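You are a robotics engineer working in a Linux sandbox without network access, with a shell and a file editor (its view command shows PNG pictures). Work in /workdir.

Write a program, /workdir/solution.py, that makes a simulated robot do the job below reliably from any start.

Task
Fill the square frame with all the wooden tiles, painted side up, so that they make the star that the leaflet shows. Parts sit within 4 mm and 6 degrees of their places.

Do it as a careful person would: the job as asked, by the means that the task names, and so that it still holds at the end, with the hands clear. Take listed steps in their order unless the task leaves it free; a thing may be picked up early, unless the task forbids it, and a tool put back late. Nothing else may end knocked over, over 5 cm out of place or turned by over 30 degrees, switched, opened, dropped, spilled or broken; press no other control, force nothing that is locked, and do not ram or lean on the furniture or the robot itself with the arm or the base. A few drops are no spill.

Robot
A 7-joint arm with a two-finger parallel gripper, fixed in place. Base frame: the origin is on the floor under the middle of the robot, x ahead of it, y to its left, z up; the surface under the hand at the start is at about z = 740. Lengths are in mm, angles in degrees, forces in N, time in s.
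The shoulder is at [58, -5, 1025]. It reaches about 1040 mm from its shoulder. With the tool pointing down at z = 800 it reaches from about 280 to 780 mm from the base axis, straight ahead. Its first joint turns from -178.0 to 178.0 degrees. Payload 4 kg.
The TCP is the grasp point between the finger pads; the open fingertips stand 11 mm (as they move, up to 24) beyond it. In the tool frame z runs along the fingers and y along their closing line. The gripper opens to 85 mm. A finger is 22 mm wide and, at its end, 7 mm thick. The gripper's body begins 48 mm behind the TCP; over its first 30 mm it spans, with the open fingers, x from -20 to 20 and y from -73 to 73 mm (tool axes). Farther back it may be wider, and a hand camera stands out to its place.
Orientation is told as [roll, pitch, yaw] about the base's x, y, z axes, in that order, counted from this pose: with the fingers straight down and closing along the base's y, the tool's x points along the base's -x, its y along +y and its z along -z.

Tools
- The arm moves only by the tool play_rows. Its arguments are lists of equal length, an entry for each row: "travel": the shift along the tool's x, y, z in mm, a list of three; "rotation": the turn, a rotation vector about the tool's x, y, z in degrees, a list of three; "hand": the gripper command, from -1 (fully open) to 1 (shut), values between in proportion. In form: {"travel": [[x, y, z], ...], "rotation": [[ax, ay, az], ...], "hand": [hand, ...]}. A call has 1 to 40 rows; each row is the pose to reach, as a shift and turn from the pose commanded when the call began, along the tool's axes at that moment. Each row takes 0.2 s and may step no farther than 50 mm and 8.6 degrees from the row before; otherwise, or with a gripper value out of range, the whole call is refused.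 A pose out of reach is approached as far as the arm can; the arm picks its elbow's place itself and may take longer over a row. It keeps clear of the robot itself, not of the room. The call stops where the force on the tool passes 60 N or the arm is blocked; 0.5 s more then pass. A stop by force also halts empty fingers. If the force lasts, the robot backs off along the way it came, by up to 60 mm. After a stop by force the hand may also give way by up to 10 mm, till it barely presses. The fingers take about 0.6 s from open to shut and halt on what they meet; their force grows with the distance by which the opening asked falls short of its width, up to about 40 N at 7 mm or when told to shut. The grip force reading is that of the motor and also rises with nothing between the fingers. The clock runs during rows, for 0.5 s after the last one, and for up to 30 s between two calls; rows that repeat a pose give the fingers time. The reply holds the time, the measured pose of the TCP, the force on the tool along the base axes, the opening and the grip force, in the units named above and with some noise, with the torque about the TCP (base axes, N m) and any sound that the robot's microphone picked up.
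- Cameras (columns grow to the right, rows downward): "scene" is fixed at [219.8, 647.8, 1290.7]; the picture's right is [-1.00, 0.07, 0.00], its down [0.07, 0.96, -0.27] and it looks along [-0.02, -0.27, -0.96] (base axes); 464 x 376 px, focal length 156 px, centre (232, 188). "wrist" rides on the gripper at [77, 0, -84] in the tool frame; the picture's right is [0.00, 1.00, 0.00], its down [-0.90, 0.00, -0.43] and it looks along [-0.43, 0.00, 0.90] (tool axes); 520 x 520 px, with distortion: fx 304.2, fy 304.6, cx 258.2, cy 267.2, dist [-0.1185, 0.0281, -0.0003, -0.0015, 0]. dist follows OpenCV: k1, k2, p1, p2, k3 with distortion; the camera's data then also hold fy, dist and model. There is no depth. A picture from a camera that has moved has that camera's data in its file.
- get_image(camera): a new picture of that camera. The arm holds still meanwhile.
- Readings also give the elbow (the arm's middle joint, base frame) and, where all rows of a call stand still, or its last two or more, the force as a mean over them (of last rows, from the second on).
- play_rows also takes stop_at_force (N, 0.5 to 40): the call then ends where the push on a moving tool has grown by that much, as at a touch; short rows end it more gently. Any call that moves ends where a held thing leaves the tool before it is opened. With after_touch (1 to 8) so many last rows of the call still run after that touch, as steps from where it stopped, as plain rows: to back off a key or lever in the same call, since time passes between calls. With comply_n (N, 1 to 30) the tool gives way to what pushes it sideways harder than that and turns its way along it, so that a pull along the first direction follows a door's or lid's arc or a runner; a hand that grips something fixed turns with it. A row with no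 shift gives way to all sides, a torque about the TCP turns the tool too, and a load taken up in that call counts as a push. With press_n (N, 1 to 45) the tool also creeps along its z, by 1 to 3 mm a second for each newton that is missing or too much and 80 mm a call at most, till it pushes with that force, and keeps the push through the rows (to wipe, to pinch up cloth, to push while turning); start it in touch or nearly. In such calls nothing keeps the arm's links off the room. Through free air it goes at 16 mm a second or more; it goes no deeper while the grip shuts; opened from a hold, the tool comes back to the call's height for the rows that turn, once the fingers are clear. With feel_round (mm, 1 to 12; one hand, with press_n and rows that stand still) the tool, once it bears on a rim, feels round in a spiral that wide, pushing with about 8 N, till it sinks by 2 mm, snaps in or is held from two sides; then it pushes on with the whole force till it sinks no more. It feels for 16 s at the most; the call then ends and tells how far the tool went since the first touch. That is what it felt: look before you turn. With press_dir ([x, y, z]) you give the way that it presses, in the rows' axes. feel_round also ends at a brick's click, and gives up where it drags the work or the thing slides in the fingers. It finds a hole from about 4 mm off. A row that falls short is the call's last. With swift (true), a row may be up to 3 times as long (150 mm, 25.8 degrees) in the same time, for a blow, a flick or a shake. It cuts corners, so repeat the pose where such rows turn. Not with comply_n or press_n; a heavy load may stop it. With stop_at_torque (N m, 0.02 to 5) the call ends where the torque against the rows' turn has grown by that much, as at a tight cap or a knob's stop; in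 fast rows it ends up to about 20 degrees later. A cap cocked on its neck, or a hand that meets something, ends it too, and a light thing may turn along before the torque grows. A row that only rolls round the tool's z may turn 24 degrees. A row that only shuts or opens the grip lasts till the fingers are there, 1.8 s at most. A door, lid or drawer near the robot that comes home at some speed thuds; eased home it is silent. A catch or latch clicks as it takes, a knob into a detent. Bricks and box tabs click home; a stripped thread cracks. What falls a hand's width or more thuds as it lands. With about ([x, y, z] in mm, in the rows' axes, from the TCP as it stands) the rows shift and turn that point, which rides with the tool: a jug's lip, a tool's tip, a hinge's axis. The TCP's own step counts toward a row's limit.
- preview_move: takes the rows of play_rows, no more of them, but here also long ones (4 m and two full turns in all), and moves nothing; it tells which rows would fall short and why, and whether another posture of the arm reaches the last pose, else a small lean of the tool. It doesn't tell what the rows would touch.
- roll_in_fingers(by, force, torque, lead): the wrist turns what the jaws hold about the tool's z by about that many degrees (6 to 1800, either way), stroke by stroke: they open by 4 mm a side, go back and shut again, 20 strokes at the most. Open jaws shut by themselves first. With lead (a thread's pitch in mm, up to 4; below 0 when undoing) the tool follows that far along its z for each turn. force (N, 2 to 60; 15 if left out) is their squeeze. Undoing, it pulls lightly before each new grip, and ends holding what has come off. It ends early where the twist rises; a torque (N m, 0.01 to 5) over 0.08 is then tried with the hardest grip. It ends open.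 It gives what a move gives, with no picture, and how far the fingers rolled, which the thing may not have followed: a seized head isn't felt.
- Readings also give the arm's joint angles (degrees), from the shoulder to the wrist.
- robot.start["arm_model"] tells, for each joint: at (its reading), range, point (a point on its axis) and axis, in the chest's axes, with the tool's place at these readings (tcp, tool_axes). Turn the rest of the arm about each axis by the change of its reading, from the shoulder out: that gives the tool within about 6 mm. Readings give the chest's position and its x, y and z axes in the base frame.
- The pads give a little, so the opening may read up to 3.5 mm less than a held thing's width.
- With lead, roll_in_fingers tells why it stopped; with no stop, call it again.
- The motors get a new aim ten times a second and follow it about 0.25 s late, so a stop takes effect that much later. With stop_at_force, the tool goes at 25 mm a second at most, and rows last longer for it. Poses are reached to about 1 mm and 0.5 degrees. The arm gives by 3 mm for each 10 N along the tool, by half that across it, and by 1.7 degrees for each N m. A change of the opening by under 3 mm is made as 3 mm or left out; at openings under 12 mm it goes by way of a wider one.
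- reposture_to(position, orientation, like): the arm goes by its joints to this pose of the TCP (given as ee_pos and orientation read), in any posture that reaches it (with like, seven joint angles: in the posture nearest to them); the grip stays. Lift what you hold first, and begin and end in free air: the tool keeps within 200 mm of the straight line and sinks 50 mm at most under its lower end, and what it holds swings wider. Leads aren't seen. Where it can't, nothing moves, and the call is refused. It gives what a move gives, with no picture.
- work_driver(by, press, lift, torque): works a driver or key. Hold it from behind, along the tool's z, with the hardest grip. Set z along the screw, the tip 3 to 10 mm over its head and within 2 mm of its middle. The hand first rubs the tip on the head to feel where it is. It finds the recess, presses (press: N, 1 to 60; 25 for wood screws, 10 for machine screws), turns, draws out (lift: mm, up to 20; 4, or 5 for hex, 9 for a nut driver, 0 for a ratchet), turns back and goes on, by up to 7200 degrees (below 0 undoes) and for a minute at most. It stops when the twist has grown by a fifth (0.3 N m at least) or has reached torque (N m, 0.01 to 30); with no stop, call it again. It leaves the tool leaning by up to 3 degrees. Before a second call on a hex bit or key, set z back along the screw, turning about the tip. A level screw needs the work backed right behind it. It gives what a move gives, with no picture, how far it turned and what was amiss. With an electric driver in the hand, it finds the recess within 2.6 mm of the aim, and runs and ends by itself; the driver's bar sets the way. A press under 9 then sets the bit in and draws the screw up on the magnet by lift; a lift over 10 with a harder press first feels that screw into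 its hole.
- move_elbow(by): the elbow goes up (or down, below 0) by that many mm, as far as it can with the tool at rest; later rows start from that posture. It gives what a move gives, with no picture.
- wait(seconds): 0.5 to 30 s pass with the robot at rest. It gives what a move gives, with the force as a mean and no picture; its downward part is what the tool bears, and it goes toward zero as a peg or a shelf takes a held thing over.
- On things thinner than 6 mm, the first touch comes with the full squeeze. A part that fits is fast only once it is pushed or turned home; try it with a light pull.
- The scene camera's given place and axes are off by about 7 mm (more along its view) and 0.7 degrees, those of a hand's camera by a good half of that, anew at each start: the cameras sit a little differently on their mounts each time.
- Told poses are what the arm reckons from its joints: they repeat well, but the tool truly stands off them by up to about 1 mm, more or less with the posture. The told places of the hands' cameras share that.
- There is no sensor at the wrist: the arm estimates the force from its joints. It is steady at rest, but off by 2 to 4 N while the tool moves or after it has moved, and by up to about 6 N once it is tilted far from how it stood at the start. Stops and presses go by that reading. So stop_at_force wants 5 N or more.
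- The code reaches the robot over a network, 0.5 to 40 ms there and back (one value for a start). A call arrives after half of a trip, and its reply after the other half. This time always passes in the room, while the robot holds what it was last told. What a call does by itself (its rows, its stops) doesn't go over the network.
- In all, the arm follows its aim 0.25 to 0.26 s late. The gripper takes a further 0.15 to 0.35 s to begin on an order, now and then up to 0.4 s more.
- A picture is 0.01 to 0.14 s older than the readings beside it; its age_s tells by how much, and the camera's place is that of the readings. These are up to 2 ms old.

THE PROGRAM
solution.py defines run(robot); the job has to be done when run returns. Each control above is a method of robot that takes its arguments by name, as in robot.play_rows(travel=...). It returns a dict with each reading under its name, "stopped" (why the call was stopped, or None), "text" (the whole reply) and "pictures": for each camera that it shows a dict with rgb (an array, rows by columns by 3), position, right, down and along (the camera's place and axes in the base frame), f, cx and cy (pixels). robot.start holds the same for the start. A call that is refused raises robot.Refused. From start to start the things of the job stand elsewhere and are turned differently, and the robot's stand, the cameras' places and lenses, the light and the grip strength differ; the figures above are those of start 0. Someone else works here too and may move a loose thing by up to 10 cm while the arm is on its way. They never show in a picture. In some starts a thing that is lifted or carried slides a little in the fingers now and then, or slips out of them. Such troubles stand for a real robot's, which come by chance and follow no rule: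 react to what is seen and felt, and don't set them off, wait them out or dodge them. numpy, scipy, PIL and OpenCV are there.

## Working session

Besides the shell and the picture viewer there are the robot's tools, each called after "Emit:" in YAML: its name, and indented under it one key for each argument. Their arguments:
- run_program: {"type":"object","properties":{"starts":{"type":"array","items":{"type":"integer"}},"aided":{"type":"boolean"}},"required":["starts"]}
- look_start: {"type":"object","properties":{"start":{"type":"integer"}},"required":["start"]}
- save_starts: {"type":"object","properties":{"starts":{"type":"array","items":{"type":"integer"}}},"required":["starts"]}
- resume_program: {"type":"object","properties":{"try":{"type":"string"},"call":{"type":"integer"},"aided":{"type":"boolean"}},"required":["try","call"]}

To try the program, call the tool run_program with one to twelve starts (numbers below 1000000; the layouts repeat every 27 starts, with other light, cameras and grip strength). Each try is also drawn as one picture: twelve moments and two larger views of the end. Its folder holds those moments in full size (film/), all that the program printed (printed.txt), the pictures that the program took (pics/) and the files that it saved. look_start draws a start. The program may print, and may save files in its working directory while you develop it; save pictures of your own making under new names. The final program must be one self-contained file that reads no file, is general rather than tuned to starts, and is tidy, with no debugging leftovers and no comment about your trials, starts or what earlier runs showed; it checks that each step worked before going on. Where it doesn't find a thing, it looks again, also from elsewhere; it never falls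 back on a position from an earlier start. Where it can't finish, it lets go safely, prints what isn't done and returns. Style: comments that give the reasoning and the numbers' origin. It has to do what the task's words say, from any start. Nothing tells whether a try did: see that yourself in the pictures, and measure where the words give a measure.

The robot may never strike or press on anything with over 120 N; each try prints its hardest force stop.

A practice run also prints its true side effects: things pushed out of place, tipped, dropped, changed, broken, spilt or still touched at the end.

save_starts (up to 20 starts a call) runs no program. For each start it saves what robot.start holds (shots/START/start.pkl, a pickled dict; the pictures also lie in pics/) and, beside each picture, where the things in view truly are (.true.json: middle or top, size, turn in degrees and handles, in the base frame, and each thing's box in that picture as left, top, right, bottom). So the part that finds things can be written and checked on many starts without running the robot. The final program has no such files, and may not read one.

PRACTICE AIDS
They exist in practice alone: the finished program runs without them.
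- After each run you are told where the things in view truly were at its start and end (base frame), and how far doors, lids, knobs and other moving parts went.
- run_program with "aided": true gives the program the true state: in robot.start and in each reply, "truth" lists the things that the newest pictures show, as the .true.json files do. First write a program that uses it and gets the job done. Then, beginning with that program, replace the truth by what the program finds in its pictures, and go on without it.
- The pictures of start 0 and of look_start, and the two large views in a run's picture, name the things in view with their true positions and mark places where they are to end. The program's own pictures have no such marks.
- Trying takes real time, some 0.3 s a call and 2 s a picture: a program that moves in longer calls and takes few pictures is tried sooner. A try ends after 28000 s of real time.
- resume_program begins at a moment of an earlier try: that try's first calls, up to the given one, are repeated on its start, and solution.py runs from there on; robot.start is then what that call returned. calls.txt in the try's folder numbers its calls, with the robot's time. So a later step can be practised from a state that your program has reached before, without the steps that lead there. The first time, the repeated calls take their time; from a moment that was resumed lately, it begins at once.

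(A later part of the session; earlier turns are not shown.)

Emit:
run_program:
  starts: [27,31,32,37,42,48,49,50,53]
  aided: true

```text
start 27: the program ran to its end; ended at 43 s after 32 calls; force stops 0; side effects: none; picture: runs/006_start27/film.png
truly, at the start (base frame, mm): square tile frame middle [317.0, 501.0, 748.0], turned -45.0 degrees; square tile middle [-40.0, 702.0, 764.0], turned 2.0 degrees; square tile middle [178.0, 696.0, 764.0], turned 45.0 degrees; square tile middle [513.0, 100.0, 759.0], turned -103.0 degrees; square tile middle [636.0, 295.0, 759.0], turned -24.0 degrees; triangle tile middle [152.0, 571.0, 764.0], turned 172.0 degrees; triangle tile middle [118.0, 757.0, 764.0], turned 30.0 degrees; triangle tile middle [479.0, 277.0, 764.0], turned 41.0 degrees; triangle tile middle [608.0, 231.0, 764.0], turned 43.0 degrees; diamond tile middle [7.0, 597.0, 758.0], turned -77.0 degrees; diamond tile middle [70.0, 824.0, 766.0], turned 56.0 degrees; diamond tile middle [367.0, 300.0, 766.0], turned -51.0 degrees; diamond tile middle [545.0, 212.0, 766.0], turned -51.0 degrees; diamond tile middle [32.0, 739.0, 769.0], turned -46.0 degrees; diamond tile middle [245.0, 648.0, 769.0], turned 69.0 degrees; diamond tile middle [454.0, 192.0, 769.0], turned -75.0 degrees
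truly, at the end (base frame, mm): square tile frame middle [317.0, 501.0, 748.0], turned -45.0 degrees; square tile middle [-40.0, 702.0, 764.0], turned 2.0 degrees; square tile middle [178.0, 696.0, 764.0], turned 45.0 degrees; square tile middle [513.0, 100.0, 759.0], turned -103.0 degrees; square tile middle [636.0, 295.0, 759.0], turned -24.0 degrees; triangle tile middle [152.0, 571.0, 764.0], turned 172.0 degrees; triangle tile middle [118.0, 757.0, 764.0], turned 30.0 degrees; triangle tile middle [479.0, 277.0, 764.0], turned 41.0 degrees; triangle tile middle [608.0, 231.0, 764.0], turned 43.0 degrees; diamond tile middle [7.0, 597.0, 758.0], turned -77.0 degrees; diamond tile middle [70.0, 824.0, 766.0], turned 56.0 degrees; diamond tile middle [367.0, 300.0, 766.0], turned -51.0 degrees; diamond tile middle [545.0, 212.0, 766.0], turned -51.0 degrees; diamond tile middle [32.0, 739.0, 769.0], turned -46.0 degrees; diamond tile middle [245.0, 648.0, 769.0], turned 69.0 degrees; diamond tile middle [454.0, 192.0, 769.0], turned -75.0 degrees
175.3 [-16, -20, 1, 24, 45, 40, 39, 25, 7, -14, -9, -17, 3, 2, 26, 52]

start 31: the program ran to its end; ended at 46 s after 32 calls; force stops 0; side effects: none; picture: runs/006_start31/film.png
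truly, at the start (base frame, mm): square tile frame middle [423.0, 465.0, 748.0], turned -45.0 degrees; square tile middle [24.0, 647.0, 764.0], turned -63.0 degrees; square tile middle [298.0, 619.0, 764.0], turned -38.0 degrees; square tile middle [578.0, 120.0, 764.0], turned -52.0 degrees; square tile middle [621.0, 334.0, 764.0], turned -168.0 degrees; triangle tile middle [226.0, 476.0, 764.0], turned -107.0 degrees; triangle tile middle [228.0, 683.0, 764.0], turned 112.0 degrees; triangle tile middle [569.0, 233.0, 764.0], turned 40.0 degrees; triangle tile middle [770.0, 218.0, 756.0], turned 71.0 degrees; diamond tile middle [130.0, 580.0, 766.0], turned -50.0 degrees; diamond tile middle [153.0, 793.0, 766.0], turned -22.0 degrees; diamond tile middle [458.0, 259.0, 766.0], turned -53.0 degrees; diamond tile middle [687.0, 103.0, 756.0], turned 17.0 degrees; diamond tile middle [115.0, 697.0, 769.0], turned -49.0 degrees; diamond tile middle [246.0, 568.0, 769.0], turned -49.0 degrees; diamond tile middle [518.0, 189.0, 769.0], turned -45.0 degrees
truly, at the end (base frame, mm): square tile frame middle [423.0, 465.0, 748.0], turned -45.0 degrees; square tile middle [24.0, 647.0, 764.0], turned -63.0 degrees; square tile middle [298.0, 619.0, 764.0], turned -38.0 degrees; square tile middle [578.0, 120.0, 764.0], turned -52.0 degrees; square tile middle [621.0, 334.0, 764.0], turned -168.0 degrees; triangle tile middle [226.0, 476.0, 764.0], turned -107.0 degrees; triangle tile middle [228.0, 683.0, 764.0], turned 112.0 degrees; triangle tile middle [569.0, 233.0, 764.0], turned 40.0 degrees; triangle tile middle [770.0, 218.0, 756.0], turned 71.0 degrees; diamond tile middle [130.0, 580.0, 766.0], turned -50.0 degrees; diamond tile middle [153.0, 793.0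, 766.0], turned -22.0 degrees; diamond tile middle [458.0, 259.0, 766.0], turned -53.0 degrees; diamond tile middle [687.0, 103.0, 756.0], turned 17.0 degrees; diamond tile middle [115.0, 697.0, 769.0], turned -49.0 degrees; diamond tile middle [246.0, 568.0, 769.0], turned -49.0 degrees; diamond tile middle [518.0, 189.0, 769.0], turned -45.0 degrees
175.4 [-13, -20, 1, 24, 43, 40, 39, 24, 6, -15, -10, -12, 2, 3, 24, 42]

start 32: the program ran to its end; ended at 43 s after 32 calls; force stops 0; side effects: none; picture: runs/006_start32/film.png
truly, at the start (base frame, mm): square tile frame middle [325.0, 504.0, 748.0], turned -45.0 degrees; square tile middle [-64.0, 700.0, 764.0], turned 77.0 degrees; square tile middle [181.0, 687.0, 764.0], turned 79.0 degrees; square tile middle [501.0, 131.0, 764.0], turned 177.0 degrees; square tile middle [499.0, 382.0, 764.0], turned -11.0 degrees; triangle tile middle [67.0, 559.0, 764.0], turned 43.0 degrees; triangle tile middle [145.0, 806.0, 748.0], turned 97.0 degrees; triangle tile middle [509.0, 248.0, 764.0], turned -48.0 degrees; triangle tile middle [640.0, 217.0, 764.0], turned 19.0 degrees; diamond tile middle [14.0, 635.0, 766.0], turned -58.0 degrees; diamond tile middle [79.0, 844.0, 766.0], turned -14.0 degrees; diamond tile middle [322.0, 303.0, 764.0], turned 116.0 degrees; diamond tile middle [558.0, 197.0, 766.0], turned -49.0 degrees; diamond tile middle [15.0, 753.0, 769.0], turned -57.0 degrees; diamond tile middle [128.0, 608.0, 769.0], turned -56.0 degrees; diamond tile middle [406.0, 202.0, 769.0], turned -117.0 degrees
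truly, at the end (base frame, mm): square tile frame middle [325.0, 504.0, 748.0], turned -45.0 degrees; square tile middle [-64.0, 700.0, 764.0], turned 77.0 degrees; square tile middle [181.0, 687.0, 764.0], turned 79.0 degrees; square tile middle [501.0, 131.0, 764.0], turned 177.0 degrees; square tile middle [499.0, 382.0, 764.0], turned -11.0 degrees; triangle tile middle [67.0, 559.0, 764.0], turned 43.0 degrees; triangle tile middle [145.0, 806.0, 748.0], turned 97.0 degrees; triangle tile middle [509.0, 248.0, 764.0], turned -48.0 degrees; triangle tile middle [640.0, 217.0, 764.0], turned 19.0 degrees; diamond tile middle [14.0, 635.0, 766.0], turned -58.0 degrees; diamond tile middle [79.0, 844.0, 766.0], turned -14.0 degrees; diamond tile middle [322.0, 303.0, 764.0], turned 116.0 degrees; diamond tile middle [558.0, 197.0, 766.0], turned -49.0 degrees; diamond tile middle [15.0, 753.0, 769.0], turned -57.0 degrees; diamond tile middle [128.0, 608.0, 769.0], turned -56.0 degrees; diamond tile middle [406.0, 202.0, 769.0], turned -117.0 degrees
175.5 [-17, -21, 0, 24, 43, 41, 39, 27, 7, -15, -10, -18, 2, 0, 25, 50]

start 37: the program ran to its end; ended at 70 s after 37 calls; force stops 0; side effects: none; picture: runs/006_start37/film.png
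truly, at the start (base frame, mm): square tile frame middle [494.0, 465.0, 748.0], turned -45.0 degrees; square tile middle [99.0, 631.0, 762.0], turned 171.0 degrees; square tile middle [399.0, 607.0, 764.0], turned 147.0 degrees; square tile middle [652.0, 109.0, 764.0], turned -78.0 degrees; square tile middle [708.0, 339.0, 764.0], turned 131.0 degrees; triangle tile middle [333.0, 472.0, 756.0], turned -15.0 degrees; triangle tile middle [318.0, 719.0, 764.0], turned -65.0 degrees; triangle tile middle [670.0, 232.0, 764.0], turned 36.0 degrees; triangle tile middle [784.0, 203.0, 764.0], turned 35.0 degrees; diamond tile middle [153.0, 572.0, 756.0], turned 141.0 degrees; diamond tile middle [243.0, 757.0, 766.0], turned -42.0 degrees; diamond tile middle [476.0, 272.0, 756.0], turned -75.0 degrees; diamond tile middle [730.0, 162.0, 766.0], turned -56.0 degrees; diamond tile middle [184.0, 706.0, 769.0], turned 116.0 degrees; diamond tile middle [332.0, 580.0, 769.0], turned -46.0 degrees; diamond tile middle [616.0, 191.0, 769.0], turned -48.0 degrees
truly, at the end (base frame, mm): square tile frame middle [494.0, 465.0, 748.0], turned -45.0 degrees; square tile middle [399.0, 607.0, 764.0], turned 147.0 degrees; square tile middle [652.0, 109.0, 764.0], turned -78.0 degrees; square tile middle [708.0, 339.0, 764.0], turned 131.0 degrees; triangle tile middle [670.0, 232.0, 764.0], turned 36.0 degrees; triangle tile middle [784.0, 203.0, 764.0], turned 35.0 degrees; diamond tile middle [153.0, 572.0, 756.0], turned 141.0 degrees; diamond tile middle [243.0, 757.0, 766.0], turned -42.0 degrees; diamond tile middle [476.0, 272.0, 756.0], turned -75.0 degrees; diamond tile middle [730.0, 162.0, 766.0], turned -56.0 degrees; diamond tile middle [184.0, 706.0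, 769.0], turned 116.0 degrees; diamond tile middle [332.0, 580.0, 769.0], turned -46.0 degrees; diamond tile middle [616.0, 191.0, 769.0], turned -48.0 degrees; diamond tile middle [607.0, 342.0, 769.0], turned 143.0 degrees; mosaic board middle [674.0, 235.0, 748.0], turned -53.0 degrees; star picture leaflet middle [729.0, 546.0, 873.0], turned -42.0 degrees
173.3 [8, 72, 27, 45, 59, 57, 56, 46, 29, 67, 71, 72, 32, 33, 48, 62]

start 42: the program ran to its end; ended at 42 s after 32 calls; force stops 0; side effects: none; picture: runs/006_start42/film.png
truly, at the start (base frame, mm): square tile frame middle [352.0, 465.0, 748.0], turned -45.0 degrees; square tile middle [-12.0, 627.0, 764.0], turned -98.0 degrees; square tile middle [235.0, 653.0, 764.0], turned -102.0 degrees; square tile middle [535.0, 122.0, 764.0], turned -48.0 degrees; square tile middle [523.0, 365.0, 764.0], turned 150.0 degrees; triangle tile middle [139.0, 430.0, 756.0], turned -103.0 degrees; triangle tile middle [122.0, 631.0, 764.0], turned 43.0 degrees; triangle tile middle [502.0, 268.0, 764.0], turned 95.0 degrees; triangle tile middle [635.0, 222.0, 764.0], turned 43.0 degrees; diamond tile middle [74.0, 583.0, 766.0], turned -51.0 degrees; diamond tile middle [133.0, 820.0, 756.0], turned -48.0 degrees; diamond tile middle [405.0, 252.0, 766.0], turned -49.0 degrees; diamond tile middle [587.0, 174.0, 766.0], turned -48.0 degrees; diamond tile middle [61.0, 700.0, 769.0], turned -49.0 degrees; diamond tile middle [191.0, 570.0, 769.0], turned -49.0 degrees; diamond tile middle [411.0, 135.0, 756.0], turned -57.0 degrees
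truly, at the end (base frame, mm): square tile frame middle [352.0, 465.0, 748.0], turned -45.0 degrees; square tile middle [-12.0, 627.0, 764.0], turned -98.0 degrees; square tile middle [235.0, 653.0, 764.0], turned -102.0 degrees; square tile middle [535.0, 122.0, 764.0], turned -48.0 degrees; square tile middle [523.0, 365.0, 764.0], turned 150.0 degrees; triangle tile middle [139.0, 430.0, 756.0], turned -103.0 degrees; triangle tile middle [122.0, 631.0, 764.0], turned 43.0 degrees; triangle tile middle [502.0, 268.0, 764.0], turned 95.0 degrees; triangle tile middle [635.0, 222.0, 764.0], turned 43.0 degrees; diamond tile middle [74.0, 583.0, 766.0], turned -51.0 degrees; diamond tile middle [133.0, 820.0, 756.0], turned -48.0 degrees; diamond tile middle [405.0, 252.0, 766.0], turned -49.0 degrees; diamond tile middle [587.0, 174.0, 766.0], turned -48.0 degrees; diamond tile middle [61.0, 700.0, 769.0], turned -49.0 degrees; diamond tile middle [191.0, 570.0, 769.0], turned -49.0 degrees; diamond tile middle [411.0, 135.0, 756.0], turned -57.0 degrees
175.2 [-26, -25, -1, 20, 42, 39, 37, 23, 3, -16, -11, -18, 2, 0, 25, 50]

start 48: the program ran to its end; ended at 43 s after 32 calls; force stops 0; side effects: none; picture: runs/006_start48/film.png
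truly, at the start (base frame, mm): square tile frame middle [562.0, 188.0, 748.0], turned -81.0 degrees; square tile middle [422.0, 585.0, 764.0], turned -52.0 degrees; square tile middle [616.0, 350.0, 764.0], turned -69.0 degrees; square tile middle [469.0, -241.0, 764.0], turned -85.0 degrees; square tile middle [601.0, -55.0, 764.0], turned 42.0 degrees; triangle tile middle [466.0, 376.0, 764.0], turned 12.0 degrees; triangle tile middle [666.0, 473.0, 756.0], turned -9.0 degrees; triangle tile middle [523.0, -141.0, 764.0], turned 7.0 degrees; triangle tile middle [608.0, -222.0, 764.0], turned 6.0 degrees; diamond tile middle [393.0, 470.0, 756.0], turned -92.0 degrees; diamond tile middle [594.0, 577.0, 766.0], turned -83.0 degrees; diamond tile middle [416.0, -6.0, 764.0], turned -86.0 degrees; diamond tile middle [541.0, -232.0, 766.0], turned -86.0 degrees; diamond tile middle [522.0, 568.0, 769.0], turned -87.0 degrees; diamond tile middle [544.0, 386.0, 769.0], turned -87.0 degrees; diamond tile middle [456.0, -150.0, 769.0], turned -78.0 degrees
truly, at the end (base frame, mm): square tile frame middle [562.0, 188.0, 748.0], turned -81.0 degrees; square tile middle [422.0, 585.0, 764.0], turned -52.0 degrees; square tile middle [616.0, 350.0, 764.0], turned -69.0 degrees; square tile middle [469.0, -241.0, 764.0], turned -85.0 degrees; square tile middle [601.0, -55.0, 764.0], turned 42.0 degrees; triangle tile middle [466.0, 376.0, 764.0], turned 12.0 degrees; triangle tile middle [666.0, 473.0, 756.0], turned -9.0 degrees; triangle tile middle [523.0, -141.0, 764.0], turned 7.0 degrees; triangle tile middle [608.0, -222.0, 764.0], turned 6.0 degrees; diamond tile middle [393.0, 470.0, 756.0], turned -92.0 degrees; diamond tile middle [594.0, 577.0,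 766.0], turned -83.0 degrees; diamond tile middle [416.0, -6.0, 764.0], turned -86.0 degrees; diamond tile middle [541.0, -232.0, 766.0], turned -86.0 degrees; diamond tile middle [522.0, 568.0, 769.0], turned -87.0 degrees; diamond tile middle [544.0, 386.0, 769.0], turned -87.0 degrees; diamond tile middle [456.0, -150.0, 769.0], turned -78.0 degrees
168.8 [-55, -51, -28, -5, 17, 14, 10, -3, -21, -32, -29, -26, -4, -6, 19, 44]

start 49: the program ran to its end; ended at 43 s after 32 calls; force stops 0; side effects: none; picture: runs/006_start49/film.png
truly, at the start (base frame, mm): square tile frame middle [431.0, 475.0, 748.0], turned 37.0 degrees; square tile middle [22.0, 660.0, 764.0], turned 136.0 degrees; square tile middle [332.0, 612.0, 764.0], turned 149.0 degrees; square tile middle [606.0, 122.0, 764.0], turned -48.0 degrees; square tile middle [579.0, 356.0, 764.0], turned -41.0 degrees; triangle tile middle [178.0, 496.0, 764.0], turned 172.0 degrees; triangle tile middle [242.0, 689.0, 764.0], turned 155.0 degrees; triangle tile middle [589.0, 235.0, 764.0], turned 44.0 degrees; triangle tile middle [754.0, 188.0, 760.0], turned -86.0 degrees; diamond tile middle [131.0, 577.0, 766.0], turned -54.0 degrees; diamond tile middle [162.0, 816.0, 758.0], turned 25.0 degrees; diamond tile middle [414.0, 285.0, 761.0], turned 90.0 degrees; diamond tile middle [658.0, 174.0, 766.0], turned -48.0 degrees; diamond tile middle [124.0, 694.0, 769.0], turned -53.0 degrees; diamond tile middle [246.0, 557.0, 769.0], turned -53.0 degrees; diamond tile middle [481.0, 198.0, 769.0], turned -111.0 degrees
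truly, at the end (base frame, mm): square tile frame middle [431.0, 475.0, 748.0], turned 37.0 degrees; square tile middle [22.0, 660.0, 764.0], turned 136.0 degrees; square tile middle [332.0, 612.0, 764.0], turned 149.0 degrees; square tile middle [606.0, 122.0, 764.0], turned -48.0 degrees; square tile middle [579.0, 356.0, 764.0], turned -41.0 degrees; triangle tile middle [178.0, 496.0, 764.0], turned 172.0 degrees; triangle tile middle [242.0, 689.0, 764.0], turned 155.0 degrees; triangle tile middle [589.0, 235.0, 764.0], turned 44.0 degrees; triangle tile middle [754.0, 188.0, 760.0], turned -86.0 degrees; diamond tile middle [131.0, 577.0, 766.0], turned -54.0 degrees; diamond tile middle [162.0, 816.0, 758.0], turned 25.0 degrees; diamond tile middle [414.0, 285.0, 761.0], turned 90.0 degrees; diamond tile middle [658.0, 174.0, 766.0], turned -48.0 degrees; diamond tile middle [124.0, 694.0, 769.0], turned -53.0 degrees; diamond tile middle [246.0, 557.0, 769.0], turned -53.0 degrees; diamond tile middle [481.0, 198.0, 769.0], turned -111.0 degrees
175.4 [0, -17, 3, 25, 44, 42, 38, 27, 8, -15, -12, -14, 2, 3, 27, 47]

start 50: the program ran to its end; ended at 45 s after 32 calls; force stops 0; side effects: none; picture: runs/006_start50/film.png
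truly, at the start (base frame, mm): square tile frame middle [428.0, 465.0, 748.0], turned -128.0 degrees; square tile middle [6.0, 655.0, 758.0], turned -101.0 degrees; square tile middle [249.0, 517.0, 764.0], turned -145.0 degrees; square tile middle [612.0, 64.0, 764.0], turned -168.0 degrees; square tile middle [596.0, 311.0, 764.0], turned 65.0 degrees; triangle tile middle [189.0, 541.0, 764.0], turned -36.0 degrees; triangle tile middle [285.0, 756.0, 748.0], turned 112.0 degrees; triangle tile middle [574.0, 212.0, 764.0], turned 46.0 degrees; triangle tile middle [750.0, 234.0, 752.0], turned -6.0 degrees; diamond tile middle [117.0, 560.0, 764.0], turned -160.0 degrees; diamond tile middle [182.0, 779.0, 766.0], turned -140.0 degrees; diamond tile middle [367.0, 265.0, 756.0], turned 45.0 degrees; diamond tile middle [645.0, 153.0, 766.0], turned -46.0 degrees; diamond tile middle [101.0, 703.0, 769.0], turned 44.0 degrees; diamond tile middle [266.0, 587.0, 769.0], turned -46.0 degrees; diamond tile middle [528.0, 163.0, 769.0], turned -39.0 degrees
truly, at the end (base frame, mm): square tile frame middle [428.0, 465.0, 748.0], turned -128.0 degrees; square tile middle [6.0, 655.0, 758.0], turned -101.0 degrees; square tile middle [249.0, 517.0, 764.0], turned -145.0 degrees; square tile middle [612.0, 64.0, 764.0], turned -168.0 degrees; square tile middle [596.0, 311.0, 764.0], turned 65.0 degrees; triangle tile middle [189.0, 541.0, 764.0], turned -36.0 degrees; triangle tile middle [285.0, 756.0, 748.0], turned 112.0 degrees; triangle tile middle [574.0, 212.0, 764.0], turned 46.0 degrees; triangle tile middle [750.0, 234.0, 752.0], turned -6.0 degrees; diamond tile middle [117.0, 560.0, 764.0], turned -160.0 degrees; diamond tile middle [182.0, 779.0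, 766.0], turned -140.0 degrees; diamond tile middle [367.0, 265.0, 756.0], turned 45.0 degrees; diamond tile middle [645.0, 153.0, 766.0], turned -46.0 degrees; diamond tile middle [101.0, 703.0, 769.0], turned 44.0 degrees; diamond tile middle [266.0, 587.0, 769.0], turned -46.0 degrees; diamond tile middle [528.0, 163.0, 769.0], turned -39.0 degrees
175.0 [-38, -33, -13, 8, 29, 27, 23, 8, -11, -23, -17, -15, -2, 0, 19, 38]

start 53: the program ran to its end; ended at 44 s after 32 calls; force stops 0; side effects: none; picture: runs/006_start53/film.png
truly, at the start (base frame, mm): square tile frame middle [352.0, 536.0, 748.0], turned -45.0 degrees; square tile middle [-1.0, 716.0, 764.0], turned 39.0 degrees; square tile middle [259.0, 682.0, 764.0], turned -113.0 degrees; square tile middle [565.0, 151.0, 764.0], turned 17.0 degrees; square tile middle [487.0, 391.0, 764.0], turned -25.0 degrees; triangle tile middle [77.0, 541.0, 748.0], turned -160.0 degrees; triangle tile middle [220.0, 765.0, 764.0], turned -93.0 degrees; triangle tile middle [529.0, 278.0, 764.0], turned 60.0 degrees; triangle tile middle [672.0, 309.0, 764.0], turned 165.0 degrees; diamond tile middle [49.0, 637.0, 766.0], turned -122.0 degrees; diamond tile middle [112.0, 822.0, 766.0], turned -45.0 degrees; diamond tile middle [416.0, 264.0, 766.0], turned -33.0 degrees; diamond tile middle [612.0, 238.0, 766.0], turned -32.0 degrees; diamond tile middle [61.0, 771.0, 769.0], turned -49.0 degrees; diamond tile middle [209.0, 612.0, 769.0], turned -76.0 degrees; diamond tile middle [496.0, 219.0, 769.0], turned -25.0 degrees
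truly, at the end (base frame, mm): square tile frame middle [352.0, 536.0, 748.0], turned -45.0 degrees; square tile middle [-1.0, 716.0, 764.0], turned 39.0 degrees; square tile middle [259.0, 682.0, 764.0], turned -113.0 degrees; square tile middle [565.0, 151.0, 764.0], turned 17.0 degrees; square tile middle [487.0, 391.0, 764.0], turned -25.0 degrees; triangle tile middle [77.0, 541.0, 748.0], turned -160.0 degrees; triangle tile middle [220.0, 765.0, 764.0], turned -93.0 degrees; triangle tile middle [529.0, 278.0, 764.0], turned 60.0 degrees; triangle tile middle [672.0, 309.0, 764.0], turned 165.0 degrees; diamond tile middle [49.0, 637.0, 766.0], turned -122.0 degrees; diamond tile middle [112.0, 822.0, 766.0], turned -45.0 degrees; diamond tile middle [416.0, 264.0, 766.0], turned -33.0 degrees; diamond tile middle [612.0, 238.0, 766.0], turned -32.0 degrees; diamond tile middle [61.0, 771.0, 769.0], turned -49.0 degrees; diamond tile middle [209.0, 612.0, 769.0], turned -76.0 degrees; diamond tile middle [496.0, 219.0, 769.0], turned -25.0 degrees
175.6 [-23, -22, 0, 19, 39, 38, 34, 21, 3, -14, -11, -11, 7, 6, 29, 50]
```

```bash
cd /workdir; ls runs
```

```text
002_start1
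004_start16
005_start16
006_start27
006_start31
006_start32
006_start37
006_start42
006_start48
006_start49
006_start50
006_start53
```

```bash
cd /workdir; cat > my/show.py <<'E'
import pickle,cv2,numpy as np,sys
def grid(ims,cols,sc,out='my/a.png'):
    ims=[cv2.resize(i,None,fx=sc,fy=sc,interpolation=cv2.INTER_AREA if sc<1 else cv2.INTER_CUBIC) for i in ims]
    while len(ims)%cols: ims.append(ims[0]*0)
    cv2.imwrite(out,np.vstack([np.hstack(ims[i:i+cols]) for i in range(0,len(ims),cols)])[:,:,::-1])
E
python3 - <<'E'
import sys; sys.path.insert(0,'my')
from show import *
L=pickle.load(open('runs/006_start50/log.pkl','rb'))
grid([l['pic']['rgb'] for l in L],4,0.7)
print([l['joints'].round().astype(int).tolist() for l in L])
ims=[]
for s in (27,31,32,37,42,48,49,50,53):
    L=pickle.load(open(f'runs/006_start{s}/log.pkl','rb')); ims.append(L[9]['pic']['rgb'])
    for l in L:
        for t in l['truth']:
            if 'board' in t['name'] or 'leaf' in t['name']: D=globals().setdefault('DD',{}); D[(s,t['name'])]=t
for k,t in DD.items(): print(k,t['centre'],t['size'],t['yaw'],t['foot_top_z'])
grid(ims,3,0.9,'my/b.png')
E
```

```text
[[38, 35, -38, 66, 20, 85, 155], [36, 50, -34, 65, 27, 72, 163], [45, 49, -13, 68, 11, 64, 83], [56, 46, 8, 67, -7, 68, 5], [66, 50, 30, 69, -24, 67, -74], [80, 49, 28, 48, -20, 87, -80], [93, 51, 23, 43, -19, 80, -82], [84, 51, 9, 42, -7, 84, 3], [82, 51, -11, 42, 10, 80, 106], [68, 53, -23, 40, 18, 90, 172], [44, 44, -17, 58, 12, 80, 163], [24, 53, -15, 39, 12, 89, 175], [17, 52, -2, 40, 2, 80, 110], [33, 48, 0, 46, 0, 85, 90], [29, 52, 20, 41, -16, 85, 6], [30, 54, 39, 42, -32, 83, -97]]
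(37, 'mosaic board') [674.0, 235.0, 748.0] [280.0, 220.0, 16.0] -53.0 [740.0, 756.0]
```

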